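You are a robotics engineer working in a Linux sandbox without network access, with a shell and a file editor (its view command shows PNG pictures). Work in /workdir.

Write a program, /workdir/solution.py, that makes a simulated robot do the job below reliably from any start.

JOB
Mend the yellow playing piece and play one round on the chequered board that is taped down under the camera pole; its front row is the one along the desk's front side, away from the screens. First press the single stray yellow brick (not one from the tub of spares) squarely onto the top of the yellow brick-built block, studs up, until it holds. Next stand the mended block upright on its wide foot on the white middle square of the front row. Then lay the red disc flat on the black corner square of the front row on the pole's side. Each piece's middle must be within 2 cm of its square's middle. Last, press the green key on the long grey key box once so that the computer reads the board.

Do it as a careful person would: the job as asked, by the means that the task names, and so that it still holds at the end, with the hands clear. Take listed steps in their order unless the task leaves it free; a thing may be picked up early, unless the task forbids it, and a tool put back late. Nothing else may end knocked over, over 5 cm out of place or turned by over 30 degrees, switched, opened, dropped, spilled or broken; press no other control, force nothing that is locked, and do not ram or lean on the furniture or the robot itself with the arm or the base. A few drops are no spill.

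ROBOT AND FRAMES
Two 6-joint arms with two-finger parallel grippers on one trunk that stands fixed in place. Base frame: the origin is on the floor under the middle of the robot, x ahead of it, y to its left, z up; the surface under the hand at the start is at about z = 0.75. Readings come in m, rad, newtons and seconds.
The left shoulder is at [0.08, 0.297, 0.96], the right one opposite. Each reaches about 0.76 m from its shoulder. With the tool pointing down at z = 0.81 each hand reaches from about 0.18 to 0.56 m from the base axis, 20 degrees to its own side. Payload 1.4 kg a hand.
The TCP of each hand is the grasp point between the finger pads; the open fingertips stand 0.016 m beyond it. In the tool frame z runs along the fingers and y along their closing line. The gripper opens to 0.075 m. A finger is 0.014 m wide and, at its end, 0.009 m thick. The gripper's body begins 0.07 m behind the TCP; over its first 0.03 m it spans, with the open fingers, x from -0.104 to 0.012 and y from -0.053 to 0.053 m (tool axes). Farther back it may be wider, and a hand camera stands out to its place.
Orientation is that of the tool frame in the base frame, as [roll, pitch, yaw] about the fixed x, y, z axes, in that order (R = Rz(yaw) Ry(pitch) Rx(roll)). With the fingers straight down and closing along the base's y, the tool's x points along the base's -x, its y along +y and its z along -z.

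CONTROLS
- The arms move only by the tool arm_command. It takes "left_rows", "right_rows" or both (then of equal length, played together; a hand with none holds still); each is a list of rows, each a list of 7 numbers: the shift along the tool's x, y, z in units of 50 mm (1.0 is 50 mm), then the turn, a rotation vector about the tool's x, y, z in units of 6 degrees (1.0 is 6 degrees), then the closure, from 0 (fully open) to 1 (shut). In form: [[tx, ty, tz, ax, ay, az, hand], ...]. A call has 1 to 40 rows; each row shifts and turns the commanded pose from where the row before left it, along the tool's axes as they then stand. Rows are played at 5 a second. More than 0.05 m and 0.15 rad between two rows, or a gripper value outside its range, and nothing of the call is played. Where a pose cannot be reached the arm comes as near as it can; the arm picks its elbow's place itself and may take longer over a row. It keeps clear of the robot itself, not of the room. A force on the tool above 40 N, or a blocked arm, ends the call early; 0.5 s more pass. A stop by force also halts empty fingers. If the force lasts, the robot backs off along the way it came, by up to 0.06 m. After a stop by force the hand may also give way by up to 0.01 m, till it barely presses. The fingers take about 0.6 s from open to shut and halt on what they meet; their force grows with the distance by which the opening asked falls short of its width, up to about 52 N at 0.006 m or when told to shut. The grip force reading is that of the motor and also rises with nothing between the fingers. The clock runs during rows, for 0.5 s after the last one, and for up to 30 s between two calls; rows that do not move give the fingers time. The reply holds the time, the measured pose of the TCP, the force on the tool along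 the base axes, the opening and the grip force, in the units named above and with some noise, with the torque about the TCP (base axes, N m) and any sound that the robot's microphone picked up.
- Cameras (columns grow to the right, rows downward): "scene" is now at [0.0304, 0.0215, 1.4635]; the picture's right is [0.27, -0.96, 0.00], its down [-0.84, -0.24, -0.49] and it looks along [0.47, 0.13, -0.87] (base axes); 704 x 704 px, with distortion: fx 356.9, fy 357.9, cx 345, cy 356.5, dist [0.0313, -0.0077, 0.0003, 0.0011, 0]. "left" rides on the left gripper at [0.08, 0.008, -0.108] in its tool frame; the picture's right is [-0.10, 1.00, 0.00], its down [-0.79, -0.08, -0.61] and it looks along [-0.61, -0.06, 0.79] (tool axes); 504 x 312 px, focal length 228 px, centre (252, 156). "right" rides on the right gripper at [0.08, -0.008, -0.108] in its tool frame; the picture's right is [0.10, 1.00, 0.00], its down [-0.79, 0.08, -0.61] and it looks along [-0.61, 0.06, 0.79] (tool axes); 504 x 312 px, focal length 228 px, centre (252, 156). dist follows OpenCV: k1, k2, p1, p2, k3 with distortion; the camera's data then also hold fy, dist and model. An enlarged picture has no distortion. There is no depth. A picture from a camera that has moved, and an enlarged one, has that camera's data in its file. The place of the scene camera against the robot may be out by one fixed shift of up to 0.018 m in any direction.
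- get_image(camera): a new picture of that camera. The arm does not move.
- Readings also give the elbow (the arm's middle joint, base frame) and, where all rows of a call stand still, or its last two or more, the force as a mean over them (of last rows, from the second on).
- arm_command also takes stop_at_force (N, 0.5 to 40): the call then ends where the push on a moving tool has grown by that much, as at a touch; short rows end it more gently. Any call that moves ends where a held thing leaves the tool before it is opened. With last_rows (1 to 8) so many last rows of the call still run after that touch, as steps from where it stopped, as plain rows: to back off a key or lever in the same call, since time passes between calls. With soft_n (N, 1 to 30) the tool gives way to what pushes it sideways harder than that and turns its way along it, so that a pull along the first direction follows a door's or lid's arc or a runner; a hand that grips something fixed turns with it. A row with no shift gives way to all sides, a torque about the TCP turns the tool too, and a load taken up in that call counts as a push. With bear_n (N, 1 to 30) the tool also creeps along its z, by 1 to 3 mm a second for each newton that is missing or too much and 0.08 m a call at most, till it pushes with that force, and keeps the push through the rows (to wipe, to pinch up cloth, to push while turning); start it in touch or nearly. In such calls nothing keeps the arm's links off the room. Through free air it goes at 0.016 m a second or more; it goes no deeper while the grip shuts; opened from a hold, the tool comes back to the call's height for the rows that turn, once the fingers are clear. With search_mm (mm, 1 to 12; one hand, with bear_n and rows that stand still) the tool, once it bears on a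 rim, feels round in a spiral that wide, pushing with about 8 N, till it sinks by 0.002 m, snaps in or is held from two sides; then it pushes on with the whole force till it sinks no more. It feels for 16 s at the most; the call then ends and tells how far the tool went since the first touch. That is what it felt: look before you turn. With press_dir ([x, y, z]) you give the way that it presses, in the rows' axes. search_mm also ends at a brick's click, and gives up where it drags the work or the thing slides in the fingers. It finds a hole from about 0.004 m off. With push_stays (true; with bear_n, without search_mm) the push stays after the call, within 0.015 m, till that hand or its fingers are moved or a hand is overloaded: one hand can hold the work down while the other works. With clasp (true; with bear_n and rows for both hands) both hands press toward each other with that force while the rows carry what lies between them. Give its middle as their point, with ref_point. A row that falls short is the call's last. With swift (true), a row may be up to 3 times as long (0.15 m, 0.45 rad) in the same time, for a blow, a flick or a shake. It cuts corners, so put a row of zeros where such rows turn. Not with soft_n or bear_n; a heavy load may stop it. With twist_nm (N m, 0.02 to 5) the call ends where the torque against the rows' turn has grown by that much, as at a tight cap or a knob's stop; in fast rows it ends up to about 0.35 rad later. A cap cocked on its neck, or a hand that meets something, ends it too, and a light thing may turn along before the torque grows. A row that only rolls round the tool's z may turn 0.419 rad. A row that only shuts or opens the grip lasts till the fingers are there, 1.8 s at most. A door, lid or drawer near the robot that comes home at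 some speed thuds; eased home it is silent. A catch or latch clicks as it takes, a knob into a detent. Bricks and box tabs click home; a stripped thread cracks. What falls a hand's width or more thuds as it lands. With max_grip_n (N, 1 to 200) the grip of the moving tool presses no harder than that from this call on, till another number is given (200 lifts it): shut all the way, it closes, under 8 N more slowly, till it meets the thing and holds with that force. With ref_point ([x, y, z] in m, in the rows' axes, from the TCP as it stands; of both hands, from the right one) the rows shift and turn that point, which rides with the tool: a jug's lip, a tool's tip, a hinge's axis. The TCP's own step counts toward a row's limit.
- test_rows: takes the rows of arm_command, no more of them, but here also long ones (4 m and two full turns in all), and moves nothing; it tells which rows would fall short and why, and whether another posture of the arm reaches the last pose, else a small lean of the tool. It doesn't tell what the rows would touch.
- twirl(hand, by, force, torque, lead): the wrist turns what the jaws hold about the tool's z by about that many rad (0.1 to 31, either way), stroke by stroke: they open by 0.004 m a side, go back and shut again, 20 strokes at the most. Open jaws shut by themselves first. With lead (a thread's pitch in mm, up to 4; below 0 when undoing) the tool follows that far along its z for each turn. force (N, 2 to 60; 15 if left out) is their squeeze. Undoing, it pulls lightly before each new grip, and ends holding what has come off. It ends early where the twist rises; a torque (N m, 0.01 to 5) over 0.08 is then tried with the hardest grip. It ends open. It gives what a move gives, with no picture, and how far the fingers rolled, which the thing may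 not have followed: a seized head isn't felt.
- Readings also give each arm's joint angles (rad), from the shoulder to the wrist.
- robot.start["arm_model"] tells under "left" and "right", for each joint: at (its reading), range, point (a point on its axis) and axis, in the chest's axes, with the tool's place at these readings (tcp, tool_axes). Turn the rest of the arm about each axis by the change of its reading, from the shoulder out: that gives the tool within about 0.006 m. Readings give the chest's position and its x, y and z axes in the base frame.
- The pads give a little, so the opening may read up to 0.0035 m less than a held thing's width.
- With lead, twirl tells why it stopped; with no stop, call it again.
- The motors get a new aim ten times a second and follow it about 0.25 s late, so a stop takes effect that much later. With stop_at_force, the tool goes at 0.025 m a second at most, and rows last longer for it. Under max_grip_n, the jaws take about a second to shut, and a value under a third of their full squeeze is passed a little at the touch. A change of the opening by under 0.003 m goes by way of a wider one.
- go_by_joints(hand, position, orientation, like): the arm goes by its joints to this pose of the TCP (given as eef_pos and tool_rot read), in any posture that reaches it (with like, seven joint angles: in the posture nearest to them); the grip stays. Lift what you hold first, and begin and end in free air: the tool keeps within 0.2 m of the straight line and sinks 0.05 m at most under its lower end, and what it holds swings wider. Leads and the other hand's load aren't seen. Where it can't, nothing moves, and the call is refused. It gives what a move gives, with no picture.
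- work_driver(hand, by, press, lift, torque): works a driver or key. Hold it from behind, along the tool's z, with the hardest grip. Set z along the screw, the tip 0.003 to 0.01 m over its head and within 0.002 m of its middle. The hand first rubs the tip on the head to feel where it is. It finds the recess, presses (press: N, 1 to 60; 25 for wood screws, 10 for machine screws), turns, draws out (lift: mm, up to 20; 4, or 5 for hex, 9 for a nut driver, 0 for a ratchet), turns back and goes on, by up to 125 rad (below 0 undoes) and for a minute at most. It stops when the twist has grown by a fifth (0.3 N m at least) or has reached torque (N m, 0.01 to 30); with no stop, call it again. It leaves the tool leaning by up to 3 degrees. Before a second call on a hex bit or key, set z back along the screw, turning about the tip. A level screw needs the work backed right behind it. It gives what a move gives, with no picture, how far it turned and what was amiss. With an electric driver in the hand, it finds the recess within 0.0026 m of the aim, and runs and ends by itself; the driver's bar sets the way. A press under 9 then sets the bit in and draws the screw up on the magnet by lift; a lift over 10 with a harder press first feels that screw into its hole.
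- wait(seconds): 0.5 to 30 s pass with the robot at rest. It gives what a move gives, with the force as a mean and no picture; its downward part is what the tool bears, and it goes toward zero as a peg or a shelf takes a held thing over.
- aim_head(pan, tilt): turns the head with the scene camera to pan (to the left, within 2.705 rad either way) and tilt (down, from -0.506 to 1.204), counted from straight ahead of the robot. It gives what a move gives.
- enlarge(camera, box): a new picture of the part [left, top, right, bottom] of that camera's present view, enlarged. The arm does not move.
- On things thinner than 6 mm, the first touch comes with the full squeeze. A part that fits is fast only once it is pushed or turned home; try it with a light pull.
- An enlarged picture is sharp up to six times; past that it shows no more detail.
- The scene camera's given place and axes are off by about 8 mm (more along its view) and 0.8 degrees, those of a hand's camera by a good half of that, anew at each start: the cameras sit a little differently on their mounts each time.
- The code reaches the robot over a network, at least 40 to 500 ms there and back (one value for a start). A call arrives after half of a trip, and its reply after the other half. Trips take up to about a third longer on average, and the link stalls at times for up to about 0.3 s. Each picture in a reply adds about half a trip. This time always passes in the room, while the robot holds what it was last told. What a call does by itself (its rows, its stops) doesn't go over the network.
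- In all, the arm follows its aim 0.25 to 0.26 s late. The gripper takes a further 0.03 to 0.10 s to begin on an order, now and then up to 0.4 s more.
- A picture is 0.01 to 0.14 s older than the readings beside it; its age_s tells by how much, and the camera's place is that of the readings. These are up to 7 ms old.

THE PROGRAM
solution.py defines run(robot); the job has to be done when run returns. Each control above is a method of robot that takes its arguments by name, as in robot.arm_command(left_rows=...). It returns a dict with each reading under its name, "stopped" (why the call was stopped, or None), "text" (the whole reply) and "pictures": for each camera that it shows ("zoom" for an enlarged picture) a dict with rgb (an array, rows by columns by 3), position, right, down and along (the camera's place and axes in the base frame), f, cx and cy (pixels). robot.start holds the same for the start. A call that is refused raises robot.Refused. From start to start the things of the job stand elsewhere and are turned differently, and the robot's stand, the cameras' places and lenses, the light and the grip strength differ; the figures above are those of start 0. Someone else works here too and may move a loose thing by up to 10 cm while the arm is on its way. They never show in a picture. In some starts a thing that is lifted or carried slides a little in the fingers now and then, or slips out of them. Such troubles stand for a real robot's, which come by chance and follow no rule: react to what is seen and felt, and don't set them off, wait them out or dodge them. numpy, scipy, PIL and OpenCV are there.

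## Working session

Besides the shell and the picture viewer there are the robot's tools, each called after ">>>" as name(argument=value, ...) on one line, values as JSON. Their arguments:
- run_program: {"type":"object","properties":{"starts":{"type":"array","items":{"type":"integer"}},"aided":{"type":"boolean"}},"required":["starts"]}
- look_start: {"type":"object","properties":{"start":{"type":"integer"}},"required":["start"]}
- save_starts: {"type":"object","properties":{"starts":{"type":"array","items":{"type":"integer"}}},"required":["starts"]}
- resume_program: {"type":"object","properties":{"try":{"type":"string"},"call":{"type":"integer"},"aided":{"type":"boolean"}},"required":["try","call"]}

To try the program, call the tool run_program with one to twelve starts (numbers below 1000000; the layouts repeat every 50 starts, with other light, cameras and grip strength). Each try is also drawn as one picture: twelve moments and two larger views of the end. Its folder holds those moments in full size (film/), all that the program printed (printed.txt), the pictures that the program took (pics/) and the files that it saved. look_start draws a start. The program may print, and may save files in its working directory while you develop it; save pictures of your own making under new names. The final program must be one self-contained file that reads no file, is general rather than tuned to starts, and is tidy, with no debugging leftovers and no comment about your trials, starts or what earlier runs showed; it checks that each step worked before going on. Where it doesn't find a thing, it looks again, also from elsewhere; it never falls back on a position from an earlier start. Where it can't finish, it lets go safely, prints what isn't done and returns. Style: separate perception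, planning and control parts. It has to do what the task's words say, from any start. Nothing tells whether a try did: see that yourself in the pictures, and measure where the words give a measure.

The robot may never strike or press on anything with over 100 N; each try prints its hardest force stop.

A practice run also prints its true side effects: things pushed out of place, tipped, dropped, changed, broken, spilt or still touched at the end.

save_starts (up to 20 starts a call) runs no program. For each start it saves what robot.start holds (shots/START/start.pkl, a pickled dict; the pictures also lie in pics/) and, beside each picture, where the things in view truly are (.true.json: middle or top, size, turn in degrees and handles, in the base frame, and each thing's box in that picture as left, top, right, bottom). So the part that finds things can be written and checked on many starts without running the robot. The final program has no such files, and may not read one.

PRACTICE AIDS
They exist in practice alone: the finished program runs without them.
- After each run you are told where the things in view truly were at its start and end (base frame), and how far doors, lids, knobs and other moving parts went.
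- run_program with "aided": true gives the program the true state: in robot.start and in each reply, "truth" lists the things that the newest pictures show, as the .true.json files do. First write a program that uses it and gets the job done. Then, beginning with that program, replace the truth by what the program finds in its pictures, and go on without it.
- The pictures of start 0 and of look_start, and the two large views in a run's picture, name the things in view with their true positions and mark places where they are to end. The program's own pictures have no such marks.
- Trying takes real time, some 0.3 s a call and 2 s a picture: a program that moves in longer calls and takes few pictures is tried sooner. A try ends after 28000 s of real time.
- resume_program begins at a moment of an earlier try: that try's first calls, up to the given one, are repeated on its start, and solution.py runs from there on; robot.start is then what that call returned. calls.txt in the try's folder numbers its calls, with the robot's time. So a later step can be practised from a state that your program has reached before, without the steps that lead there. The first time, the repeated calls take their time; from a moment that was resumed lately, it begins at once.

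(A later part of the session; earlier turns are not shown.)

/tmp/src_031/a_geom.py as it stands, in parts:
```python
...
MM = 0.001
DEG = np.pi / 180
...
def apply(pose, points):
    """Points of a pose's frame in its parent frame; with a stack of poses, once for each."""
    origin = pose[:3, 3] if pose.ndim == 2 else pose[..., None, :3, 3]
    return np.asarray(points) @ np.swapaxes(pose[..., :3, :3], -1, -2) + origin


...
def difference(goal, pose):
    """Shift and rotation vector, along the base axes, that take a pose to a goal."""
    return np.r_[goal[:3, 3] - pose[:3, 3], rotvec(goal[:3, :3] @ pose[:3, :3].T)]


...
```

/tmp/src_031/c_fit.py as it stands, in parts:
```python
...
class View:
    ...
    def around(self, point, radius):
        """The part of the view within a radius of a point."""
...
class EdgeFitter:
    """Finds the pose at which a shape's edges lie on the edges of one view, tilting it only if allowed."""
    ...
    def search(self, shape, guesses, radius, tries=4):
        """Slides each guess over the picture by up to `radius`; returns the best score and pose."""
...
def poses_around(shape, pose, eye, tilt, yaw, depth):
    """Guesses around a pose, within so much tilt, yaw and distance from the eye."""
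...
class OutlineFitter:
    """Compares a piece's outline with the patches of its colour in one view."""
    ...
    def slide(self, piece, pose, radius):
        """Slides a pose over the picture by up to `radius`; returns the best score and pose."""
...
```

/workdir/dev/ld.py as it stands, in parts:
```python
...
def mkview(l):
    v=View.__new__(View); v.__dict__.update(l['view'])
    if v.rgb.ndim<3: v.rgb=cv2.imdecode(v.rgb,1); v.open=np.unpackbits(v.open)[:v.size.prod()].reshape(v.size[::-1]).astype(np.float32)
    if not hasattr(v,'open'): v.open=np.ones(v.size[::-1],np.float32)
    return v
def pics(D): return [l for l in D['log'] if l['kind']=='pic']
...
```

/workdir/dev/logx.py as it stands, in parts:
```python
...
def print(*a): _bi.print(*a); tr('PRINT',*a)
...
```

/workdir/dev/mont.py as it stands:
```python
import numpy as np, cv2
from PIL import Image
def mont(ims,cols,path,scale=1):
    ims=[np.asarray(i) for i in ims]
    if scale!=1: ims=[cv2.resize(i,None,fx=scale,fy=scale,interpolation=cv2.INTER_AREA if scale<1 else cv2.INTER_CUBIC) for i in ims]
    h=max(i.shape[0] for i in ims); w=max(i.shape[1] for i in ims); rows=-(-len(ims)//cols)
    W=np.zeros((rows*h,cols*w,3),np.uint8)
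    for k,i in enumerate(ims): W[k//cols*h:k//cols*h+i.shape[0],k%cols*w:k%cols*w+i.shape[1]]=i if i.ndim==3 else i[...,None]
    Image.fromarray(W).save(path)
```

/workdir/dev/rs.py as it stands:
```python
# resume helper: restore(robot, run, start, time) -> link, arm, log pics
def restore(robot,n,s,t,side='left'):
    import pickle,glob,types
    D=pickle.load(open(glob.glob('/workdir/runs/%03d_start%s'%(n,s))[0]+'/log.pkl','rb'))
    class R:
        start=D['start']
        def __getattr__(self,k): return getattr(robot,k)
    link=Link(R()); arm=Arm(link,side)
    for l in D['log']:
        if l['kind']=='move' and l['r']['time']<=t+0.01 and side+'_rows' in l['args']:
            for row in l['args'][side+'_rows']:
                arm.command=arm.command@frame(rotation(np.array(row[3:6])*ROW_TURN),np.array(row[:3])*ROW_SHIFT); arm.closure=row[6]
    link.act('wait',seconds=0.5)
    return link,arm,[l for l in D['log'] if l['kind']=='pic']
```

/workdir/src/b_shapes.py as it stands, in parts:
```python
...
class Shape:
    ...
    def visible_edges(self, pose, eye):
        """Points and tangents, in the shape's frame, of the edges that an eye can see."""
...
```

```bash
cd /workdir; cat src/f_plan.py src/g_arm.py
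```

```text
FINGERTIP = 16 * MM                            # beyond the TCP
HOUSING_RADIUS = 56 * MM                       # of the motors at the wrist, with a margin
FINGER_PLAY = 7 * MM                           # left open on each side of a piece
TIP_HEIGHTS = {BRICK: 4.5 * MM, BLOCK: 15 * MM, MENDED: 19 * MM, DISC: 0.0}
LEANS = np.arange(-10, 56, 5) * DEG
ROUGH_LEANS, ROUGH_SKEWS = np.arange(-30, 56, 10) * DEG, steps_within(14 * DEG, 14 * DEG)
AMPLE_SLACK, AMPLE_ROOM = 0.35, 14 * MM
EASY_SPOT = (0.32, 0.1)
FAIR_MERIT = 0.8                               # of a transfer that needs no piece to be moved aside first
RIGHTING_TURN = 75 * DEG                       # as far as the gripper can tip a piece; it falls the rest of the way
PLACING_TOLERANCE = 14 * MM
BRICK_SEAT = shift(Z * BLOCK.height)

Obstacle = namedtuple("Obstacle", "pose size")
Grasp = namedtuple("Grasp", "hold axis width cost")          # hold: the piece's pose in the tool frame
Transfer = namedtuple("Transfer", "merit piece side grasp goal")

ROBOT_FOOT = Obstacle(shift([0, 0, 0.75]), np.array([0.33, 1.0, 0.28]))      # the arms keep out of this box


def raised(tool, height):
    """A tool pose moved up. At the robot's foot, which overhangs the desk, it backs out along the fingers."""
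    backs_out = tool[0, 3] < BLIND_STRIP + 10 * MM and tool[0, 2] < 0
    return shift(height * (tool[:3, 2] / tool[2, 2] if backs_out else Z)) @ tool


def gripper_points(opening):
    """Points on the outside of the fingers, the gripper's body and the hand camera, and on its line of sight."""
    edges = [((5, 0, 15), (8, 0, -50)), ((7, 9, 12), (8, 24, -50)),
             ((-5, 0, 15), (-96, 0, -48)), ((-7, 9, 12), (-96, 20, -48))]
    finger = np.concatenate([np.linspace(*edge, 8) for edge in edges]) * MM + Y * opening / 2
    body = list(itertools.product(np.linspace(-104, 12, 6), np.linspace(-53, 53, 5), (-65, -100)))
    camera = CORNERS * [20, 28, 12] @ rotation(-Y * 38 * DEG).T + [87, 0, -117]
    sight = np.linspace([25, 0, -34], [80, 0, -108], 6)
    return np.r_[finger, finger * [1, -1, 1], np.r_[body, camera, sight] * MM]


def piece_obstacles(piece, pose):
    boxes = piece.boxes or [(piece.middle, np.r_[2 * DISC_RADIUS, 2 * DISC_RADIUS, DISC_HEIGHT])]
    return [Obstacle(pose @ shift(middle + Z * MM), size + Z * 2 * MM) for middle, size in boxes]


def board_obstacles(board, pole):
    """The pole with its flange, and the screens behind the board."""
    return [Obstacle(board @ shift(pole), np.array([0.022, 0.022, 1.0])),
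            Obstacle(board @ shift(pole), np.array([0.045, 0.045, 0.05])),
            Obstacle(board @ shift([0.21, 0, 0]), np.array([0.2, 0.8, 1.0]))]


def key_box_obstacle(keys):
    return Obstacle(keys @ shift([0.076, 0, -0.02]), np.array([0.2, 0.08, 0.04]))


def clearance(chain, tools, points, obstacles):
    """For each tool pose, the least distance of the tool's points and the wrist from the obstacles,
    and of the points behind the fingers from the desk."""
    placed = np.concatenate([apply(tools, points), chain.housings(tools)], -2)
    radii = np.r_[np.zeros(len(points)), HOUSING_RADIUS, HOUSING_RADIUS]
    room = placed[..., np.flatnonzero(points[:, 2] < -45 * MM), 2].min(-1) - DESK_LEVEL
    for pose, size in obstacles:
        beyond = abs(apply(inverse(pose), placed)) - size / 2
        distance = np.linalg.norm(np.maximum(beyond, 0), axis=-1) + np.minimum(beyond.max(-1), 0)
        room = np.minimum(room, (distance - radii).min(-1))
    return room


def comfort(chain, tools, opening, obstacles):
    """1 or more where the joints and the gripper have ample room, below 0 where they have none."""
    values = chain.slack(tools) / AMPLE_SLACK
    near = values > 0
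    if near.any():
        room = clearance(chain, tools[near], gripper_points(opening), obstacles)
        values[near] = np.minimum(values[near], room / AMPLE_ROOM)
    return values


def grasps_of(piece, pose, rough):
    """The ways of pinching a resting piece, the tool leaning about its closing line.

    Rough ones lean far back or are a little askew, which is good enough for moving it aside.
    """
    corners = apply(pose, piece.corners)
    bottom, top = corners[:, 2].min(), corners[:, 2].max()
    tips = bottom + (TIP_HEIGHTS[piece] if is_upright(pose) else 2 * MM)
    pinch = apply(pose, Z * max(piece.height / 2, piece.height - BRICK_SIZE[2]))
    contact = FINGERTIP - np.clip(top - tips, 12 * MM, 20 * MM) / 2
    leans, skews = ROUGH_LEANS if rough else LEANS, ROUGH_SKEWS if rough and piece is not DISC else [0]
    for (axis, width), flip, lean, skew in itertools.product(piece.widths, (-1, 1), leans, skews):
        line = pose[:3, :3] @ axis
        if abs(line[2]) < 0.35:
            tool = tool_pose(pinch, heading(line) + flip * np.pi / 2 + skew, lean) @ shift(-Z * contact)
            tool[2, 3] = tips + FINGERTIP * np.cos(lean) + 3 * MM * abs(np.sin(lean))
            yield Grasp(inverse(tool) @ pose, axis, width, 0.2 * abs(lean) + abs(skew))


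def plan_transfer(chains, piece, pose, grasps, goals, costs, obstacles, goal_obstacles, tried):
    """The arm, the grasp and the goal with which a piece is moved most comfortably, or None.

    Of two that are about as good, it is the one less like the transfers that were tried before.
    """
    transfers = []
    for grasp in grasps:
        opening, to_tool = grasp.width + 2 * FINGER_PLAY, inverse(grasp.hold)
        for side, chain in chains.items():
            pick = comfort(chain, (pose @ to_tool)[None], opening, obstacles)[0]
            if pick > 0:
                place = comfort(chain, goals @ to_tool, opening - 4 * MM, goal_obstacles)
                merits = np.minimum(np.minimum(pick, place), 1) + 0.1 * (np.tanh(pick) + np.tanh(place))
                repeats = sum(old.side == side and old.grasp.hold[1, :3] @ grasp.hold[1, :3] > 0.8 for old in tried)
                merits = np.where(place > 0, merits - costs - grasp.cost - 0.1 * min(repeats, 3), -np.inf)
                if place.max() > 0:
                    transfers.append(Transfer(merits.max(), piece, side, grasp, goals[merits.argmax()]))
    return max(transfers, key=lambda transfer: transfer.merit, default=None)


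def goals_on_block(block):
    """The brick's two poses on top of the block."""
    return np.array([block @ BRICK_SEAT @ turn(Z * yaw) for yaw in (0, np.pi)]), 0.0


def goals_on_square(square, offsets):
    """Poses near a square's middle, and costs that grow with the distance from the first offset."""
    options = list(itertools.product(offsets, np.arange(0, 360, 15) * DEG))
    goals = np.array([square @ shift(offset) @ turn(Z * yaw) for offset, yaw in options])
    return goals, np.array([np.linalg.norm(offset - offsets[0]) / (80 * MM) for offset, _ in options])


def righted(pose):
    """A piece's attitude after it has been tipped towards upright."""
    axis = unit(np.cross(pose[:3, 2], Z)) if pose[2, 2] > -0.9 else pose[:3, 0]
    return turn(axis * RIGHTING_TURN) @ frame(pose[:3, :3])


def goals_on_desk(piece, attitude, spots):
    """Poses on free spots, and costs that favour the spots easiest to work at."""
    options = list(itertools.product(spots, np.arange(0, 360, 30) * DEG))
    goals = np.array([piece.resting(turn(Z * yaw) @ attitude, spot) for spot, yaw in options])
    return goals, np.array([3 * level_distance(spot, EASY_SPOT) for spot, _ in options])


class Layout:
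    """Where the things on the desk are, and the transfers that can be planned among them."""

    def __init__(self, chains):
        self.chains = chains
        self.board = self.pole = self.keys = None
        self.pieces, self.tried = {}, defaultdict(list)

    def after(self, transfer):
        """The layout that a transfer would leave."""
        layout = copy.copy(self)
        layout.pieces = {**self.pieces, transfer.piece: transfer.goal}
        return layout

    def obstacles(self, *left_out):
        fixed = [] if self.pole is None else board_obstacles(self.board, self.pole)
        if self.keys is not None and KEYS not in left_out:
            fixed.append(key_box_obstacle(self.keys))
        loose = [box for piece, pose in self.pieces.items() if piece not in left_out
                 for box in piece_obstacles(piece, pose)]
        return [ROBOT_FOOT, *fixed, *loose]

    def square(self, piece):
        """The middle of the square in the front row on which a piece belongs."""
        column = np.sign(self.pole[1]) if piece is DISC else 0
        return self.board @ shift([-SQUARE[0], column * SQUARE[1], 0])

    def is_placed(self, piece):
        pose = self.pieces.get(piece)
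        return (pose is not None and is_upright(pose) and
                level_distance(pose[:3, 3], self.square(piece)[:3, 3]) < PLACING_TOLERANCE)

    def free_spots(self, piece):
        """Spots in front of the board that are well away from the other pieces."""
        spots = apply(self.board, list(itertools.product(np.arange(-0.32, -0.17, 0.035), np.arange(-0.3, 0.16, 0.05),
                                                         [DESK_LEVEL - BOARD_LEVEL])))
        others = [pose[:3, 3] for other, pose in self.pieces.items() if other is not piece]
        return [spot for spot in spots if all(level_distance(spot, other) > 0.1 for other in others)]

    def transfer(self, piece, goals, costs, *landing_on, rough=False):
        pose = self.pieces[piece]
        return plan_transfer(self.chains, piece, pose, grasps_of(piece, pose, rough), goals, costs,
                             self.obstacles(piece), self.obstacles(piece, *landing_on), self.tried[piece])

    def to_goal(self, piece):
        """The transfer of a piece to where it belongs: the brick on the block, the others on their squares."""
        if piece is BRICK and MENDED in self.pieces:
            return self.off_the_stack()
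        if piece is BRICK:
            return self.transfer(BRICK, *goals_on_block(self.pieces[BLOCK]), BLOCK)
        apart = np.sign(self.pole[1]) * Y * (1 if piece is DISC else -1)
        offsets = np.array([3 * apart, 3 * apart - 6 * X, 6 * apart]) * MM
        return self.transfer(piece, *goals_on_square(self.square(piece), offsets))

    def off_the_stack(self):
        """The transfer to a free spot of a brick that is on the block already but may be loose."""
        brick = self.pieces[MENDED] @ BRICK_SEAT
        goals, costs = goals_on_desk(BRICK, frame(brick[:3, :3]), self.free_spots(BRICK))
        return plan_transfer(self.chains, BRICK, brick, grasps_of(BRICK, brick, False), goals, costs / 10,
                             self.obstacles(MENDED), self.obstacles(), self.tried[BRICK])

    def to_free_spot(self, piece):
        """The transfer that moves a piece aside. One that has fallen over is tipped up on the way if it can be."""
        pose, spots = self.pieces[piece], self.free_spots(piece)
        attitudes = [frame(pose[:3, :3])] if is_upright(pose) else [righted(pose), frame(pose[:3, :3])]
        transfers = (self.transfer(piece, *goals_on_desk(piece, attitude, spots), rough=True) for attitude in attitudes)
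        return next(filter(None, transfers), None)

    def next_transfer(self, piece):
        """The transfer of a piece to its goal or one that has to prepare for it, and whether it is the former."""
        involved = [other for other in (BLOCK, BRICK, MENDED) if other in self.pieces] if piece is BRICK else [piece]
        for other in involved:
            if not is_upright(self.pieces[other]):
                return self.to_free_spot(other), False
        merit = lambda transfer: -1 if transfer is None else min(transfer.merit, 1)
        direct = self.to_goal(piece)
        if merit(direct) < FAIR_MERIT:
            moves = [move for move in map(self.to_free_spot, involved) if move is not None]
            prospects = [merit(self.after(move).to_goal(piece)) + 0.1 * merit(move) for move in moves]
            if moves and (direct is None or max(prospects) > merit(direct) + 0.3):
                return moves[np.argmax(prospects)], False
        return direct, True


def plan_key_press(chains, cap, obstacles):
    """The arm and the tool pose that put the shut fingertips on a key's cap."""
    options = list(itertools.product(np.arange(0, 360, 10) * DEG, LEANS[LEANS >= 0]))
    tools = np.array([tool_pose(cap, yaw, lean) @ shift([-3 * MM * bool(lean), 0, -FINGERTIP])
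                      for yaw, lean in options])
    plans = []
    for side, chain in chains.items():
        values = comfort(chain, tools, 0, obstacles)
        merits = np.minimum(values, 1) + 0.1 * np.tanh(values) - 0.2 * np.array(options)[:, 1]
        merits -= 0.05 * abs(chain.solve(tools)[:, -1])
        plans.append((merits.max(), side, tools[merits.argmax()]))
    return max(plans, key=lambda plan: plan[0])


def straight_way(start, goal, step):
    """Poses on the line to a goal, a row apart."""
    way = difference(goal, start)
    count = int(np.ceil(max(np.linalg.norm(way[:3]) / step, np.linalg.norm(way[3:]) / 0.1, 1)))
    return [displaced(start, way * (i + 1) / count) for i in range(count)]


def plan_route(chain, start, goal, points, obstacles):
    """Waypoints to a goal. They follow the joints, raised or drawn in as far as the obstacles ask."""
    shares = np.linspace(0, 1, int(abs(chain.solve(goal) - chain.solve(start)).max() / 0.06) + 3)
    direct = np.array([chain.forward(chain.solve(start) * (1 - s) + chain.solve(goal) * s)[0] for s in shares])
    direct[[0, -1]] = start, goal
    inward = unit((chain.turret - direct[:, :3, 3]) * [1, 1, 0]) * np.sqrt(np.sin(np.pi * shares).clip(0))[:, None]
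    routes = []
    for lift, pull in sorted(itertools.product((0, 0.02, 0.05, 0.08), (0, 0.04, 0.08)), key=sum):
        route = direct.copy()
        heights = np.maximum([start[2, 3], goal[2, 3]], min(start[2, 3], goal[2, 3]) + lift)
        route[:, 2, 3] = np.interp(shares, [0, 1], heights)
        route[:, :3, 3] += inward * pull
        routes.append(route)
    room = lambda poses: np.array([clearance(chain, poses, points, obstacles).min(), 0.1 * chain.slack(poses).min()])
    wanted = np.minimum([25 * MM, 3 * MM], room(direct[[0, -1]]) - 2 * MM)
    return [*max([*routes, direct], key=lambda route: np.minimum(room(route), wanted).sum()), goal]


# ======================================================================================
# Control
# ======================================================================================

FULL_OPENING = 75 * MM
ROW_SHIFT, ROW_TURN = 50 * MM, 6 * DEG
DEAD_BANDS = np.array([0.012, 0.02, 0.02, 0.016, 0.014, 0.016])      # rad that a command turns before its joint does


class Setback(Exception):
    """A step went wrong; after a fresh look it can be tried again."""


def required(value, complaint):
    if value is None:
        raise Setback(complaint)
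    return value


class Link:
    """The robot together with its latest readings."""

    def __init__(self, robot):
        self.robot = robot
        self.readings = robot.start

    def act(self, control, **arguments):
        try:
            self.readings = getattr(self.robot, control)(**arguments)
        except self.robot.Refused as refusal:
            raise Setback(f"{control} was refused: {refusal}") from refusal
        return self.readings

    def heard(self, sound):
        return sound in self.readings.get("heard", "")

    def picture(self, camera, box=None):
        if box is None:
            return self.robot.get_image(camera=camera)["pictures"][camera]
        return self.robot.enlarge(camera=camera, box=[float(edge) for edge in box])["pictures"]["zoom"]


class Camera:
    """A camera whose `pose` and `hidden` solids the subclass supplies."""

    def __init__(self, link, name):
        self.link, self.name = link, name
        self.lens = link.robot.start["pictures"][name]

    def look(self, point=None, span=None, hidden=()):
        """The whole view or, if asked, an enlarged one of so much around a point."""
        box = None
        if point is not None:
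            whole = View(self.lens, self.pose)
            half = np.clip(span * whole.scale_at(point) / whole.size[1], 1 / 6, 1) * whole.size / 2
            middle = np.clip(whole.project(point) + 0.5, half, whole.size - half)
            box = np.clip([middle - half, middle + half], 0, whole.size).ravel()
        return View(self.link.picture(self.name, box), self.pose, [*self.hidden, *hidden])


class HeadCamera(Camera):
    """The scene camera on the robot's head."""

    hidden, tilt_error = (), 0.0

    def __init__(self, link):
        super().__init__(link, "scene")
        self.correction = np.eye(4)

    @property
    def pose(self):
        return View.stated_pose(self.lens) @ self.correction

    def aim(self, pan, tilt):
        self.link.act("aim_head", pan=pan, tilt=tilt)
        self.lens = self.link.picture(self.name)

    def calibrate(self, board):
        """Corrects the camera's pose so that a board it has seen lies level and at its known height."""
        seen_from = self.pose
        fix = turned_about(np.eye(4), np.cross(board[:3, 2], Z), seen_from[:3, 3])
        fix = shift(seen_from[:3, 2] * (BOARD_LEVEL - (fix @ board)[2, 3]) / seen_from[2, 2]) @ fix
        self.correction = self.correction @ inverse(seen_from) @ fix @ seen_from
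        return fix @ board


class HandCamera(Camera):
    """The camera on a gripper, its mount calibrated against the fingers."""

    tilt_error = 4 * DEG

    def __init__(self, arm):
        super().__init__(arm.link, arm.side)
        self.arm = arm
        self.mount = calibrate_mount(self.lens, arm.pose, arm.opening)

    @property
    def pose(self):
        return self.arm.pose @ self.mount

    @property
    def hidden(self):
        return gripper_solids(self.arm.pose, self.arm.opening)


class Arm:
    """One arm with its gripper and hand camera."""

    def __init__(self, link, side):
        self.link, self.side = link, side
        self.chain = Chain(link.robot.start, side)
        self.command, self.closure = self.pose, 0.0
        self.camera = HandCamera(self)
        self.run_lag, self.free_force = None, 0.0

    def _reading(self, name):
        return np.array(self.link.readings[f"{self.side}_{name}"], float)

    @property
    def pose(self):
        return frame(Rotation.from_euler("xyz", self._reading("tool_rot")).as_matrix(), self._reading("eef_pos"))

    @property
    def opening(self):
        return float(self._reading("opening"))

    @property
    def jacobian(self):
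        return self.chain.forward(self._reading("joint angles")[MOVING_JOINTS])[1]

    @property
    def lag(self):
        """The step from the tool to its command."""
        return difference(self.command, self.pose)

    @property
    def force(self):
        """The upward force on the tool, with the joints' friction in it."""
        averaged = f"{self.side}_mean force" in self.link.readings
        return self._reading("mean force" if averaged else "wrist_force")[2]

    def follow(self, poses, opening=None, **options):
        """Plays one row to each pose."""
        if opening is not None:
            self.closure = float(np.clip(1 - opening / FULL_OPENING, 0, 1))
        for first in range(0, len(poses), 40):
            way = [self.command, *poses[first:first + 40]]
            steps = [inverse(a) @ b for a, b in zip(way, way[1:])]
            rows = [np.r_[step[:3, 3] / ROW_SHIFT, rotvec(step[:3, :3]) / ROW_TURN, self.closure].tolist()
                    for step in steps]
            reply = self.link.act("arm_command", **{f"{self.side}_rows": rows}, **options)
            self.command = way[-1]
            if reply["stopped"] or "out of reach" in reply["text"]:
                self.command, self.run_lag = self.pose, None
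                raise Setback(reply["stopped"] or f"the {self.side} arm cannot go there")

    def move(self, *goals, step=25 * MM, **options):
        """Goes in straight lines from goal to goal and comes to rest."""
        poses = [self.command]
        for goal in goals:
            poses += straight_way(poses[-1], goal, step)
        self.follow(poses[1:] + poses[-1:] * 2, **options)

    def travel(self, goal, obstacles, load=np.zeros((0, 3)), **options):
        """Goes to a goal, keeping the gripper and the corners of its load clear of the obstacles."""
        points, self.run_lag = np.r_[gripper_points(self.opening), load], None
        self.move(*plan_route(self.chain, self.command, goal, points, obstacles), step=35 * MM, **options)

    def rise(self, height, step=10 * MM):
        """Goes up from where the tool is, past the joints' friction."""
        self.move(raised(self.pose, height + 5 * MM), step=step)

    def sink(self, depth, step=5 * MM):
        self.move(shift(-Z * depth) @ self.command, step=step)

    def set_opening(self, opening, **options):
        self.follow([self.command] * 2, opening=opening, **options)

    def let_go(self):
        """Opens the fingers a little if they are shut on something."""
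        if self.closure == 1 and self.opening > 2 * MM:
            self.set_opening(self.opening + FINGER_PLAY + 2 * MM)

    def run_in(self, goal, tolerance=2 * MM, tries=2):
        """Comes to rest on a goal, every joint arriving from the same side as in a move straight down.
        The joints' friction then leaves a steady lag, which the command makes up for."""
        gain = 0.55
        if self.run_lag is None:
            self.move(displaced(shift(Z * 4 * MM) @ goal, self.lag), step=15 * MM)
            self.run_lag, gain = self.lag, 1.0
        rates = np.linalg.solve(self.jacobian, np.r_[-Z, 0, 0, 0])
        sides = np.where(abs(rates) > 0.3, np.sign(rates), 1)
        retreat = -self.jacobian @ (rates * 6 * MM + sides * DEAD_BANDS)
        retreat[2] = max(retreat[2], 10 * MM)
        for _ in range(tries):
            aim = displaced(goal, self.run_lag)
            self.move(*(displaced(aim, retreat * share) for share in (1, 1, 0.6, 0.3, 0.1, 0)))
            self.run_lag, gain = self.run_lag + gain * (self.lag - self.run_lag), 0.55
            miss = difference(goal, self.pose)
            if np.hypot(*miss[:2]) < tolerance and abs(miss[2]) < 2 * MM and np.linalg.norm(miss[3:]) < 1 * DEG:
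                break
        self.free_force = self.force

    def touch_down(self, gap, limit=16 * MM):
        """After a run-in, sinks by the gap and then by small steps until something holds the tool up.
        It then takes back the part of the command that only presses."""
        self.sink(gap, step=3 * MM)
        for _ in np.arange(0, limit, 2 * MM):
            excess = self.run_lag[2] - self.lag[2]
            if excess > 2.5 * MM:
                return self.sink(-excess)
            self.sink(2 * MM)
        raise Setback("the hand met nothing on its way down")

    def press(self, force):
        """Pushes straight down until a force is reached or a snap is heard.
        The joints' springs are stretched no other way."""
        for gain in (1, 0.7, 0.7, 0.7, 0.7):
            missing = force - (self.force - self.free_force)
            if missing < 1.5:
                break
            torques = self.jacobian.T @ np.r_[-Z * missing * gain, 0, 0, 0]
            self.move(displaced(self.command, self.jacobian @ (torques / JOINT_STIFFNESS)), step=10 * MM)
            if self.link.heard("snap"):
                break

    def tap(self, gap):
        """After a run-in, sinks by the gap and then by small steps until a key clicks. Returns whether one did."""
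        for depth in [gap] + [2 * MM] * 8:
            self.sink(depth, step=3 * MM)
            if self.link.heard("click"):
                return True
        return False
```

```bash
cd /workdir; cat src/h_job.py; cat dev/t24.py
```

```text
LOOK_HEIGHT, CARRY_HEIGHT = 60 * MM, 35 * MM
FIRM_GRIP, GENTLE_GRIP = 200, 20                               # N
BRICK_FORCES = (14, 16, 17, 17, 17, 17)                        # N; bricks come apart under much more
KEY_FORCE = 5                                                  # N


class Carrier:
    """Picks up one piece with one arm, carries it and sets it down."""

    def __init__(self, arm, piece, grasp):
        self.arm, self.piece, self.grasp = arm, piece, grasp
        self.refuge = None                     # while the piece is held: where to set it down after a setback

    @property
    def pose(self):
        """The pose of the piece in the fingers."""
        return self.arm.pose @ self.grasp.hold

    @property
    def holding(self):
        return self.refuge is not None and self.arm.opening > self.grasp.width - 5 * MM

    def tool_for(self, pose):
        return pose @ inverse(self.grasp.hold)

    def sight(self, pose, obstacles):
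        """Brings the open fingers over the piece and returns its pose as the hand camera sees it."""
        arm, piece = self.arm, self.piece
        height = LOOK_HEIGHT - TIP_HEIGHTS[piece] * is_upright(pose)
        tool = raised(self.tool_for(pose), height)
        opening = self.grasp.width + 2 * FINGER_PLAY
        if not shows_tilt(piece, pose, (tool @ arm.camera.mount)[:3, 3]):
            beside = np.array([tool @ shift(Y * 90 * MM * side) for side in (-1, 1)])
            tool = beside[comfort(arm.chain, beside, opening, obstacles).argmax()]
        arm.travel(tool, obstacles, opening=opening)
        pose = required(sight_piece(arm.camera, piece, pose), f"the {piece.name} is not where it was")
        arm.move(raised(self.tool_for(pose), height))
        return pose

    def track(self, pose):
        return required(track_piece(self.arm.camera, self.piece, [pose]), f"the {self.piece.name} is not where it was")

    def straddle(self, pose):
        """Lowers the open fingers on either side of the piece, watching it. Returns its pose."""
        arm, piece = self.arm, self.piece
        up = piece.settled(pose, np.zeros(3))[2, :3]
        depth = ((piece.corners - apply(inverse(self.grasp.hold), Z * FINGERTIP)) @ up).max()
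        for _ in range(3):
            arm.run_in(self.tool_for(pose @ shift(up * (depth + 7 * MM))), 1.5 * MM)
            pose = self.track(pose)
            offset = (inverse(pose) @ self.pose)[:3, 3]
            miss = np.linalg.norm(np.cross(offset, up))
            if miss < 2.5 * MM:
                break
        if miss > FINGER_PLAY - 2 * MM:
            raise Setback(f"the fingers do not come over the {piece.name}")
        arm.sink(offset @ up)
        pose = self.track(pose)
        arm.sink(max((inverse(pose) @ self.pose)[:3, 3] @ up, 0))
        return pose

    def grip(self, pose, obstacles, force):
        """Shuts the fingers on the piece and returns its pose."""
        pose = self.straddle(self.sight(pose, obstacles))
        self.arm.set_opening(0, max_grip_n=force)
        if abs(self.arm.opening - self.grasp.width) > 5 * MM:
            raise Setback(f"the fingers missed the {self.piece.name}")
        return pose

    def pick_up(self, pose, obstacles, refuge=None):
        pose = self.grip(pose, obstacles, FIRM_GRIP if self.piece is BRICK else GENTLE_GRIP)
        self.refuge = pose if refuge is None else refuge
        self.arm.rise(CARRY_HEIGHT)
        self.check_hold()

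    def check_hold(self):
        """Measures anew how the piece sits in the fingers, where it may have slid."""
        if not self.holding:
            raise Setback(f"the {self.piece.name} slipped out of the fingers")
        hold = gauge_hold(self.arm.camera, self.arm.pose, self.piece, self.grasp)
        self.grasp = self.grasp._replace(hold=required(hold, f"the {self.piece.name} is askew in the fingers"))

    def carry_over(self, goal, obstacles, height=CARRY_HEIGHT):
        self.arm.travel(shift(Z * height) @ self.tool_for(goal), obstacles, apply(self.grasp.hold, self.piece.corners))
        self.check_hold()

    def set_down(self, goal, doubt=0.0):
        """Sets the piece down at a goal whose height may be off by `doubt`."""
        self.arm.run_in(self.tool_for(shift(Z * (6 * MM + doubt)) @ goal))
        self.arm.touch_down(self.pose[2, 3] - goal[2, 3] - doubt, 16 * MM + 2 * doubt)
        self.release()

    def release(self):
        self.refuge = None
        self.arm.let_go()
        self.arm.rise(LOOK_HEIGHT)

    def give_up(self, obstacles):
        """Sets a piece that is still held down on its refuge. The brick may have the block hanging from it."""
        self.arm.rise(20 * MM)
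        if self.holding:
            self.arm.travel(raised(self.tool_for(self.refuge), 55 * MM), obstacles,
                            apply(self.grasp.hold, self.piece.corners))
            self.set_down(self.refuge, BLOCK.height + 5 * MM)
        else:
            self.release()


class Mender:
    """Sets the held brick on the block's studs and presses it home."""

    HOVER, TOLERANCE = 4.5 * MM, 0.8 * MM
    SIGHT_BIAS = 1.6 * MM                      # by which a block that the brick half hides is seen too high

    def __init__(self, carrier, block, seat):
        self.carrier, self.arm, self.block, self.seat = carrier, carrier.arm, block, seat
        self.correction = np.zeros(6)

    @property
    def gap(self):
        """The height of the brick over its seat."""
        return (inverse(self.block @ self.seat) @ self.carrier.pose)[2, 3]

    def aim(self, height):
        """Where the brick should be at a height over its seat."""
        return self.block @ self.seat @ displaced(shift(Z * height), self.correction)

    def over_seat(self, height):
        return self.carrier.tool_for(self.aim(height))

    def track_block(self, *other_guesses):
        """Finds the block anew."""
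        seen = track_piece(self.arm.camera, BLOCK, [self.block, *other_guesses], BRICK.placed(self.carrier.pose))
        sight = apply(required(seen, "the block is not where it was"), Z * BLOCK.height) - self.arm.camera.pose[:3, 3]
        self.block = shift(sight * self.SIGHT_BIAS / max(-sight[2], 0.4 * np.linalg.norm(sight))) @ seen

    def approach(self, obstacles):
        """Carries the brick to just beyond the block, where it hides less of it, and then over it."""
        beyond = -unit(self.over_seat(0)[:3, 0] * [1, 1, 0]) * 10 * MM
        self.carrier.carry_over(shift(beyond) @ self.block @ self.seat, obstacles, 25 * MM)
        seen = sight_piece(self.arm.camera, BLOCK, self.block, BRICK.placed(self.carrier.pose))
        self.block = required(seen, "the block is not where it was")
        self.arm.run_in(self.over_seat(12 * MM))
        self.carrier.check_hold()
        self.track_block()

    def seat_brick(self):
        """Lowers the brick onto the block, again and again, until it lands squarely on the studs."""
        for slack in np.linspace(1, 1.7, 12):
            self.arm.run_in(self.over_seat(self.HOVER), 0.7 * MM, 3)
            self.track_block()
            if level_distance(self.aim(self.gap)[:3, 3], self.carrier.pose[:3, 3]) > slack * 1.2 * MM:
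                continue
            self.arm.sink(self.gap + 2 * MM, step=2 * MM)
            seen = gauge_seat(self.arm.camera, self.carrier.pose, self.block, self.seat)
            self.block, offset = required(seen, "the block is not in sight")
            limits = np.array([3 * MM, 3 * MM, 0, 0, 0, 2 * DEG])
            self.correction -= 0.4 * np.clip(offset, -limits, limits)
            if np.hypot(*offset[:2]) < slack * self.TOLERANCE and abs(offset[5]) < slack * 1.5 * DEG:
                return
            self.arm.rise(8 * MM, step=5 * MM)
            self.carrier.check_hold()
            self.track_block()
        raise Setback("the brick does not sit on the studs")

    def holds(self):
        """Lifts the brick a little and looks whether the block comes along. If so, sets the two down."""
        standing = self.block
        self.arm.rise(13 * MM, step=5 * MM)
        self.carrier.check_hold()
        self.track_block(self.carrier.pose @ inverse(self.seat))
        if self.gap > 3.5 * MM:
            return False
        self.carrier.set_down(standing @ self.seat)
        return True

    def press_home(self):
        """Seats the brick and presses it, harder each time, until it holds."""
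        for force in BRICK_FORCES:
            self.seat_brick()
            seated = self.arm.command
            self.arm.press(force)
            self.arm.move(seated, step=10 * MM)
            if self.holds():
                return
        raise Setback("the brick does not hold")


VIEWPOINTS = [(0.0, 1.0, 0.38), (0.5, 0.95, 0.38), (-0.5, 0.95, 0.38), (0.0, 1.2, 0.25)]   # pan, tilt, hands' y
STRIP_VIEWPOINTS = [("left", 0.2), ("left", 0.04), ("right", -0.2), ("right", -0.04)]      # arm, hand's y
MOST_STEPS = 24


class Job:
    """Looks at the desk, does the first step that is still open, and looks again."""

    def __init__(self, robot):
        self.link = Link(robot)
        self.head = HeadCamera(self.link)
        self.arms = {side: Arm(self.link, side) for side in ("left", "right")}
        self.layout = Layout({side: arm.chain for side, arm in self.arms.items()})
        self.carrier = None
        self.brick_holds = self.key_pressed = False

    def park(self, aside=VIEWPOINTS[0][2], leaving=None):
        """Takes the hands up and out of the head camera's way."""
        for arm in self.arms.values():
            y = np.sign(arm.chain.turret[1]) * aside
            goal = tool_pose([0.26, y, 0.97], np.arctan2(y - arm.chain.turret[1], 0.2))
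            if arm.side != leaving and np.linalg.norm(difference(goal, arm.command)) > 0.01:
                arm.travel(goal, self.layout.obstacles())

    def head_views(self, viewpoints=VIEWPOINTS):
        for pan, tilt, aside in viewpoints:
            self.park(aside)
            self.head.aim(pan, tilt)
            yield self.head

    def strip_views(self):
        """Has the hand cameras look along the robot's foot."""
        for side, y in STRIP_VIEWPOINTS:
            self.park(leaving=side)
            self.arms[side].travel(tool_pose([0.26, y, 0.88], -np.sign(y) * np.pi / 2), self.layout.obstacles(),
                                   opening=FULL_OPENING)
            yield self.arms[side].camera

    def search(self, find, complaint):
        """What `find` gives from the first of the head's viewpoints at which it gives anything."""
        finds = (find(camera) for camera in self.head_views())
        return required(next((found for found in finds if found is not None), None), complaint)

    def survey(self):
        """Finds the board, its front row, the pole and the green key."""
        layout = self.layout
        board = self.head.calibrate(self.search(find_taped_board, "the taped board was not found"))
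        layout.keys = self.search(find_green_key, "the green key was not found")
        layout.board = facing_front(board, layout.keys)
        layout.pole = self.search(lambda camera: find_pole(camera.look(), layout.board), "the pole was not found")

    def inspect(self):
        """Finds the loose pieces as they lie now, from as many viewpoints as it takes."""
        priors, fits = {(BRICK, BLOCK, DISC): 0}, []
        if self.layout.tried[BRICK]:
            priors[MENDED, DISC] = 50 if self.brick_holds else -10
        for camera in itertools.chain(self.head_views(VIEWPOINTS[:1]), self.strip_views(),
                                      self.head_views(VIEWPOINTS[1:])):
            fits += find_pieces(camera, self.layout.board, in_plain_sight if camera is self.head else in_blind_strip)
            pieces = explain_fits(fits, priors)
            if pieces is not None:
                self.layout.pieces = pieces
                self.brick_holds &= MENDED in pieces
                return
        raise Setback("not all of the pieces were found")

    def work_on(self, piece):
        """Takes a piece to its goal or, where that needs preparing, moves a piece aside."""
        layout = self.layout
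        transfer, final = layout.next_transfer(piece)
        required(transfer, f"the {piece.name} cannot be taken to its place")
        layout.tried[transfer.piece].append(transfer)
        self.park(leaving=transfer.side)
        self.carrier = Carrier(self.arms[transfer.side], transfer.piece, transfer.grasp)
        if transfer.piece not in layout.pieces:
            return self.prove_stack(transfer)
        self.carrier.pick_up(layout.pieces[transfer.piece], layout.obstacles(), None if final else transfer.goal)
        if not final:
            self.carrier.carry_over(transfer.goal, layout.obstacles(transfer.piece))
            self.carrier.set_down(transfer.goal, 20 * MM)
        elif piece is BRICK:
            self.mend(transfer.goal)
        else:
            self.place(transfer.goal)

    def mend(self, goal):
        block = self.layout.pieces[BLOCK]
        mender = Mender(self.carrier, block, inverse(block) @ goal)
        mender.approach(self.layout.obstacles(BRICK))
        mender.press_home()
        self.brick_holds = True

    def prove_stack(self, transfer):
        """Takes hold of the brick where it is on the block, and presses it home unless it holds already."""
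        grasp = transfer.grasp._replace(hold=transfer.grasp.hold @ inverse(BRICK_SEAT))
        stack = Carrier(self.carrier.arm, MENDED, grasp)
        block = stack.grip(self.layout.pieces[MENDED], self.layout.obstacles(), FIRM_GRIP)
        self.carrier.refuge = transfer.goal
        mender = Mender(self.carrier, block, BRICK_SEAT)
        if not mender.holds():
            mender.press_home()
        self.brick_holds = True

    def place(self, goal):
        """Sets the held piece on the board as the hand camera sees it."""
        carrier, piece, board = self.carrier, self.carrier.piece, self.layout.board
        on_board = inverse(board) @ goal
        others = [solid for other, pose in self.layout.pieces.items() if other is not piece
                  for solid in other.placed(pose)]
        carrier.carry_over(goal, self.layout.obstacles(piece))
        for spreads in ((15, 20, 25, 30, 30), (6, 15)):
            view = carrier.arm.camera.look(hidden=piece.placed(carrier.pose) + others)
            board = required(fit_board(view, board, np.array(spreads) * MM), "the hand camera does not see the board")
            carrier.arm.move(carrier.tool_for(shift(Z * 25 * MM) @ board @ on_board))
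        carrier.check_hold()
        carrier.set_down(board @ on_board)

    def press_key(self):
        layout = self.layout
        layout.keys = keys = self.search(find_green_key, "the green key was not found")
        merit, side, tool = plan_key_press(layout.chains, apply(keys, Z * KEY_HEIGHT), layout.obstacles(KEYS))
        if merit < 0:
            raise Setback("the green key is out of reach")
        arm, on_keys = self.arms[side], inverse(keys) @ tool
        arm.travel(shift(Z * LOOK_HEIGHT) @ tool, layout.obstacles(), opening=0, max_grip_n=GENTLE_GRIP)
        for height in np.array([30, 10, 10, 10, 10]) * MM:
            keys = required(sight_keys(arm.camera, keys), "the green key is not where it was")
            offset = (inverse(keys) @ arm.pose - on_keys)[:3, 3]
            if np.hypot(*offset[:2]) < 3.5 * MM and offset[2] < 18 * MM:
                break
            arm.run_in(keys @ shift(Z * height) @ on_keys)
        else:
            raise Setback("the fingertips do not come over the green key")
        self.key_pressed = arm.tap(offset[2])
        if not self.key_pressed:
            raise Setback("the green key did not click")
        arm.press(KEY_FORCE)
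        arm.rise(LOOK_HEIGHT + 20 * MM)

    def open_steps(self):
        """The steps that are not done, each with the call that does it."""
        steps = [("press the brick onto the block", lambda: self.work_on(BRICK), self.brick_holds),
                 ("stand the block on its square", lambda: self.work_on(MENDED), self.layout.is_placed(MENDED)),
                 ("lay the disc on its square", lambda: self.work_on(DISC), self.layout.is_placed(DISC)),
                 ("press the green key", self.press_key, self.key_pressed)]
        return [(name, call) for name, call, done in steps if not done]

    def recover(self):
        """Sets down anything held and lifts the hands off the desk."""
        if self.carrier is not None and self.carrier.refuge is not None:
            self.carrier.give_up(self.layout.obstacles(self.carrier.piece))
        for arm in self.arms.values():
            arm.let_go()
            if arm.pose[2, 3] < DESK_LEVEL + 0.08:
                arm.rise(LOOK_HEIGHT)

    def advance(self):
        """Does the first step that is still open. Returns whether there is more to do."""
        self.recover()
        if self.layout.pole is None:
            self.survey()
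        self.inspect()
        steps = self.open_steps()
        if not steps or self.key_pressed:
            return False
        steps[0][1]()
        return True

    def withdraw(self):
        self.recover()
        self.park()


def persist(action, rounds):
    """Repeats an action, through setbacks, until it has no more to do or the rounds are used up."""
    for _ in range(rounds):
        try:
            if not action():
                return
        except Setback as setback:
            print(f"Setback: {setback}")


def run(robot):
    job = Job(robot)
    persist(job.advance, MOST_STEPS)
    persist(job.withdraw, 3)
    left = [name for name, _ in job.open_steps()]
    print("Not done: " + "; ".join(left) if left else "All steps are done.")
# t24.py dirs : for each yellow spot of the logged searches, the best and the second-best reading (piece, attitude)
exec(open('/workdir/dev/ld.py').read())
def att(T): return 'up' if T[2,2]>.9 else 'down' if T[2,2]<-.9 else 'end' if abs(T[2,0])>.9 else 'side'
def one(d):
    out=[]; seen=[]
    for l in pics(pickle.load(open(d+'/log.pkl','rb'))):
        if l['tag']!='find_pieces' or not [f for f in l['fits'] if f[2]!='DISC']: continue
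        key=(np.round(l['at'][0],3),)
        if any(np.linalg.norm(l['at'][0]-s)<0.003 for s in seen): continue
        seen.append(l['at'][0]); v=mkview(l); R=[]; whole=[]
        for what,name,a,kw in l['calls']:
            p=globals()[name]; G=a[0]; T,e=fit_piece(v,p,G,*a[1:],**kw)
            if T is not None: whole.append((e,name+'/'+att(T)))
            if name=='BRICK' or T is not None:
              for k in('up','down','end','side'):
                T,e=fit_piece(v,p,[g for g in G if att(g)==k],*a[1:],**kw)
                if T is not None: R.append((e,name+'/'+k))
        R.sort(reverse=True); out.append((d[5:],l['i'],l['cam'][0],max(whole,default=(0,'-')),R[:2]))
    return out
if __name__=='__main__':
    from multiprocessing import Pool
    cv2.setNumThreads(1)
    with Pool(2) as p: R=[x for o in p.map(one,sys.argv[1:],1) for x in o]
    pickle.dump(R,open('/tmp/t24.pkl','wb')); print(len(R))
    for d,i,c,w,r in R:
        r=r+[(0,'-')]*2
        if w[1]!=r[0][1] or r[1][0]>0.7*r[0][0] or '/up' not in w[1]: print(d,i,c,'%s %.0f |'%w[::-1],'%s %.0f'%r[0][::-1],'%s %.0f'%r[1][::-1])
```

```bash
cd /workdir; cat dev/ld.py; cat dev/mk.sh; cat dev/logx.py; ls -la /tmp/t24.pkl; ls runs/*/log.pkl | wc -l; ls runs/03*/log.pkl runs/029*/log.pkl
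```

```text
import sys,pickle,glob,time; sys.path.insert(0,'/workdir/dev')
exec(''.join(open(f).read() for f in sorted(glob.glob('/workdir/src/*.py'))))
from mont import mont; from lay import layout
np.set_printoptions(precision=1,suppress=True,linewidth=220)
def desc(T): return np.r_[T[:3,3]*1e3,np.degrees([-T[1,2],T[0,2],heading(T[:3,0])])]
def mmdeg(d): return np.r_[d[:3]*1e3,np.degrees(d[3:])]
def start(i): return pickle.load(open(f'/workdir/shots/{i}/start.pkl','rb'))
def runlog(n,s='*'): return pickle.load(open(sorted(glob.glob('/workdir/runs/%03d_start%s'%(n,s)))[0]+'/log.pkl','rb'))
def mkview(l):
    v=View.__new__(View); v.__dict__.update(l['view'])
    if v.rgb.ndim<3: v.rgb=cv2.imdecode(v.rgb,1); v.open=np.unpackbits(v.open)[:v.size.prod()].reshape(v.size[::-1]).astype(np.float32)
    if not hasattr(v,'open'): v.open=np.ones(v.size[::-1],np.float32)
    return v
def pics(D): return [l for l in D['log'] if l['kind']=='pic']
def over(v,S,T,s=1.0,im=None):
    im=cv2.resize(v.rgb,None,fx=s,fy=s,interpolation=cv2.INTER_CUBIC) if im is None else im
    for u in v.project(apply(T,S.visible_edges(T,v.origin)[0])): cv2.circle(im,tuple(np.round(((u+.5)*s-.5)*16).astype(int)),8,(255,0,255),-1,cv2.LINE_AA,4)
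    return im
#!/bin/bash
# mk.sh [experiment] : builds solution.py (with the logger)
cd /workdir; cat src/*.py ${1:+dev/rs.py dev/$1} dev/logx.py > solution.py; python3 -c "import ast;ast.parse(open('solution.py').read())"
# appended to the program for development only
import pickle as _pk, time as _tm, sys as _sys, builtins as _bi, traceback as _tb
np.set_printoptions(precision=1,suppress=True,linewidth=200)
LOG=[]; _F=open('trace.txt','w'); _ST={}
def tr(*a): _bi.print(*a,file=_F,flush=True)
def print(*a): _bi.print(*a); tr('PRINT',*a)
def desc(T): return np.r_[T[:3,3]*1e3,np.degrees([-T[1,2],T[0,2],heading(T[:3,0])])]
def mmdeg(d): return np.r_[d[:3]*1e3,np.degrees(d[3:])]
def _who(k=2,n=3):
    f=_sys._getframe(k); o=[]
    while f and len(o)<n:
        if f.f_code.co_name not in('follow','move','act','look','<lambda>','w','<genexpr>'): o.append(f.f_code.co_name)
        f=f.f_back
    return '<'.join(o)
_act=Link.act
def act(self,control,**k):
    r=_act(self,control,**k); LOG.append(dict(kind='move',control=control,args=k,r={a:b for a,b in r.items() if a not in('pictures','truth','arm_model')})); _ST['n']=_ST.get('n',0)+1
    a=_sys._getframe(1).f_locals.get('self')
    if isinstance(a,Arm): tr('  m%d %s %s t%.0f'%(_ST['n'],a.side[0],_who(2,2),r['time']),a.pose[:3,3]*1e3,'F%.1f op%.1f'%(a.force,a.opening*1e3),r['stopped'] or '',r.get('heard') or '',' '.join(x[x.find('(row'):] for x in r['text'].split('\n') if 'out of reach' in x))
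    elif r.get('heard'): tr('HEARD',r['heard'])
    if r.get('heard') or r['stopped']: _bi.print('t%.0f'%r['time'],_who(2,2),r.get('heard') or '',(r['stopped'] or '')[:80])
    return r
Link.act=act
_pic=Link.picture
def picture(self,*a):
    _ST["n"]=_ST.get("n",0)+1
    r=self.robot.get_image(camera=a[0]) if len(a)<2 or a[1] is None else self.robot.enlarge(camera=a[0],box=[float(e) for e in a[1]])
    if r.get("heard"): tr("HEARD in picture",r["heard"])
    return r["pictures"][a[0] if len(a)<2 or a[1] is None else "zoom"]
Link.picture=picture
_look=Camera.look
def look(self,*a,**k):
    v=_look(self,*a,**k); d=dict(v.__dict__); d['open']=np.packbits(v.open>0); d['rgb']=cv2.imencode('.png',v.rgb)[1]
    arm=getattr(self,'arm',None)
    LOG.append(dict(kind='pic',i=sum(l['kind']=='pic' for l in LOG),cam=self.name,tag=_who(2,1),view=d,tool=arm and arm.pose,opening=arm and arm.opening,time=self.link.readings['time'],fits=[],calls=[],at=a[:2])); v.log=LOG[-1]; return v
Camera.look=look
def _name(s): return [k for k,v in globals().items() if v is s][0]
def _note(view,shape,s,T,what):
    if hasattr(view,'log'):
        view.log['fits'].append((s,T,_name(shape),view.project(apply(T,shape.visible_edges(T,view.origin)[0])))); tr(' p%d %s %s %s %.2f'%(view.log['i'],view.log['tag'],what,_name(shape),s),desc(T))
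_fp=fit_piece
def fit_piece(view,piece,*a,**k):
    _ST['in']=[]; T,e=_fp(view,piece,*a,**k); c=_ST.pop('in'); view.log['calls'].append(('fit_piece',_name(piece),a,k))
    if T is None: tr(' p%d %s %s NONE'%(view.log['i'],view.log['tag'],_name(piece)),['%.2f'%x for x,_ in c])
    else: _note(view,piece,[x for x,t in c if t is T][0],T,'e%.0f o%.2f up%.1f'%(e,OutlineFitter(view,piece.colour,T[:3,3]).score(piece,T),T[2,2]))
    return T,e
_fb=fit_board
def fit_board(view,*a):
    T=_fb(view,*a); view.log['calls'].append(('fit_board','BOARD',a,{}))
    if T is None: tr(' p%d board NONE'%view.log['i'])
    else: _note(view,BOARD,EdgeFitter(view).score(BOARD,T),T,'board')
    return T
_search=EdgeFitter.search
def search(self,shape,*a,**k):
    s,T=_search(self,shape,*a,**k)
    if 'in' in _ST: _ST['in'].append((s,T))
    else: self.view.log['calls'].append(('search',_name(shape),a,k)); _note(self.view,shape,s,T,'edges')
    return s,T
EdgeFitter.search=search
def _wrap(name,show):
    f=globals()[name]
    def w(*a,**k):
        r=f(*a,**k); tr(name,None if r is None else show(r)); return r
    globals()[name]=w
_wrap('gauge_hold',lambda H:desc(FINGERS_DOWN@H)); _wrap('find_pole',lambda p:p*1e3); _wrap('is_taped',str)
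_wrap('explain_fits',lambda d:'; '.join('%s %s'%(p.name,desc(T)) for p,T in d.items()))
_wrap('plan_transfer',lambda t:'%s %s m%.2f w%.0f hold %s goal %s'%(t.piece.name,t.side,t.merit,t.grasp.width*1e3,desc(FINGERS_DOWN@t.grasp.hold)[3:],desc(t.goal)))
_wrap('calibrate_mount',lambda T:T[:3,3]*1e3); _wrap('facing_front',desc)
_run=run
def run(robot):
    t0=_tm.process_time()
    try: _run(robot)
    except Exception: tr(_tb.format_exc()); raise
    finally: tr('cpu %.0f'%(_tm.process_time()-t0)); _pk.dump(dict(log=LOG,start=robot.start),open('log.pkl','wb'))
_wrap('gauge_seat',lambda r:mmdeg(r[1]))
_press=Arm.press
def press(self,*a):
    m=_sys._getframe(1).f_locals.get('self'); r=_press(self,*a)
    if isinstance(m,Mender):
        tr('LOADED w%.0f F%.1f/%.1f'%(m.carrier.grasp.width*1e3,self.force,self.free_force),'corr',mmdeg(m.correction),'SNAP' if self.link.heard('snap') else ''); gauge_seat(self.camera,m.carrier.pose,m.block,m.seat)
    return r
Arm.press=press
-rw-r--r-- 1 agent agent 10640 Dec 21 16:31 /tmp/t24.pkl
85
runs/029_start20/log.pkl
runs/029_start21/log.pkl
runs/029_start25/log.pkl
runs/029_start26/log.pkl
runs/029_start27/log.pkl
runs/029_start28/log.pkl
runs/029_start29/log.pkl
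runs/029_start31/log.pkl
runs/029_start32/log.pkl
runs/029_start33/log.pkl
runs/029_start51/log.pkl
runs/030_start22/log.pkl
runs/030_start26/log.pkl
runs/030_start32/log.pkl
runs/030_start33/log.pkl
runs/030_start35/log.pkl
runs/030_start36/log.pkl
runs/030_start37/log.pkl
runs/030_start39/log.pkl
runs/030_start50/log.pkl
runs/030_start51/log.pkl
runs/030_start61/log.pkl
runs/030_start74/log.pkl
runs/031_start0/log.pkl
runs/031_start12/log.pkl
runs/031_start14/log.pkl
runs/031_start16/log.pkl
runs/031_start20/log.pkl
runs/031_start29/log.pkl
runs/031_start3/log.pkl
runs/031_start9/log.pkl
runs/032_start28/log.pkl
```

```bash
cd /workdir; cat > dev/t25.py <<'EOF'
# t25.py dirs : for each yellow spot of the logged searches, score/length/outline for each piece and attitude
exec(open('/workdir/dev/ld.py').read())
def att(T): return 'up' if T[2,2]>.9 else 'down' if T[2,2]<-.9 else 'end' if abs(T[2,0])>.9 else 'side'
def allfits(view,piece,guesses,radius,tilt=0.0,depth=0.0,n=8):
    middle = apply(guesses[0], piece.middle)
    view = view.around(middle, piece.span / 2 + radius + 6 * MM)
    outlines = OutlineFitter(view, piece.colour, middle)
    rough = sorted((outlines.slide(piece, guess, radius) for guess in guesses), key=lambda fit: -fit[0])
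    distinct = []
    for score, pose in rough:
        alike = any(np.linalg.norm(difference(pose, other)[3:]) < 25 * DEG for other in distinct)
        if score > max(0.4, rough[0][0] - 0.12) and len(distinct) < n and not alike:
            distinct.append(pose)
    edges, fits = EdgeFitter(view, may_tilt=tilt > 0), []
    for k,pose in enumerate(distinct):
        yaw = min(6 * DEG, piece.symmetry)
        score, pose = edges.search(piece, poses_around(piece, pose, view.origin, tilt, yaw, depth), 4 * MM, 3)
        outline, length = outlines.score(piece, pose), len(piece.visible_edges(pose, view.origin)[0])
        fits.append((k,att(pose),score,length,outline,pose))
    return fits
def one(d):
    out=[]; seen=[]
    for l in pics(pickle.load(open(d+'/log.pkl','rb'))):
        if l['tag']!='find_pieces' or not [f for f in l['fits'] if f[2]!='DISC']: continue
        if any(np.linalg.norm(l['at'][0]-s)<0.003 for s in seen): continue
        seen.append(l['at'][0]); v=mkview(l); R=[]
        for what,name,a,kw in l['calls']:
            R+=[(name,)+f for f in allfits(v,globals()[name],*a,**kw)]
        out.append((d[5:],l['i'],l['cam'][0],R))
    return out
if __name__=='__main__':
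    from multiprocessing import Pool
    cv2.setNumThreads(1)
    with Pool(2) as p: R=[x for o in p.map(one,sys.argv[1:],1) for x in o]
    pickle.dump(R,open('/tmp/t25.pkl','wb')); print(len(R))
EOF
time OMP_NUM_THREADS=1 python3 dev/t25.py $(ls runs/029*/log.pkl runs/03*/log.pkl | xargs -n1 dirname)
```

```text
125
real	2m51.535s
user	5m29.038s
sys	0m4.845s
```

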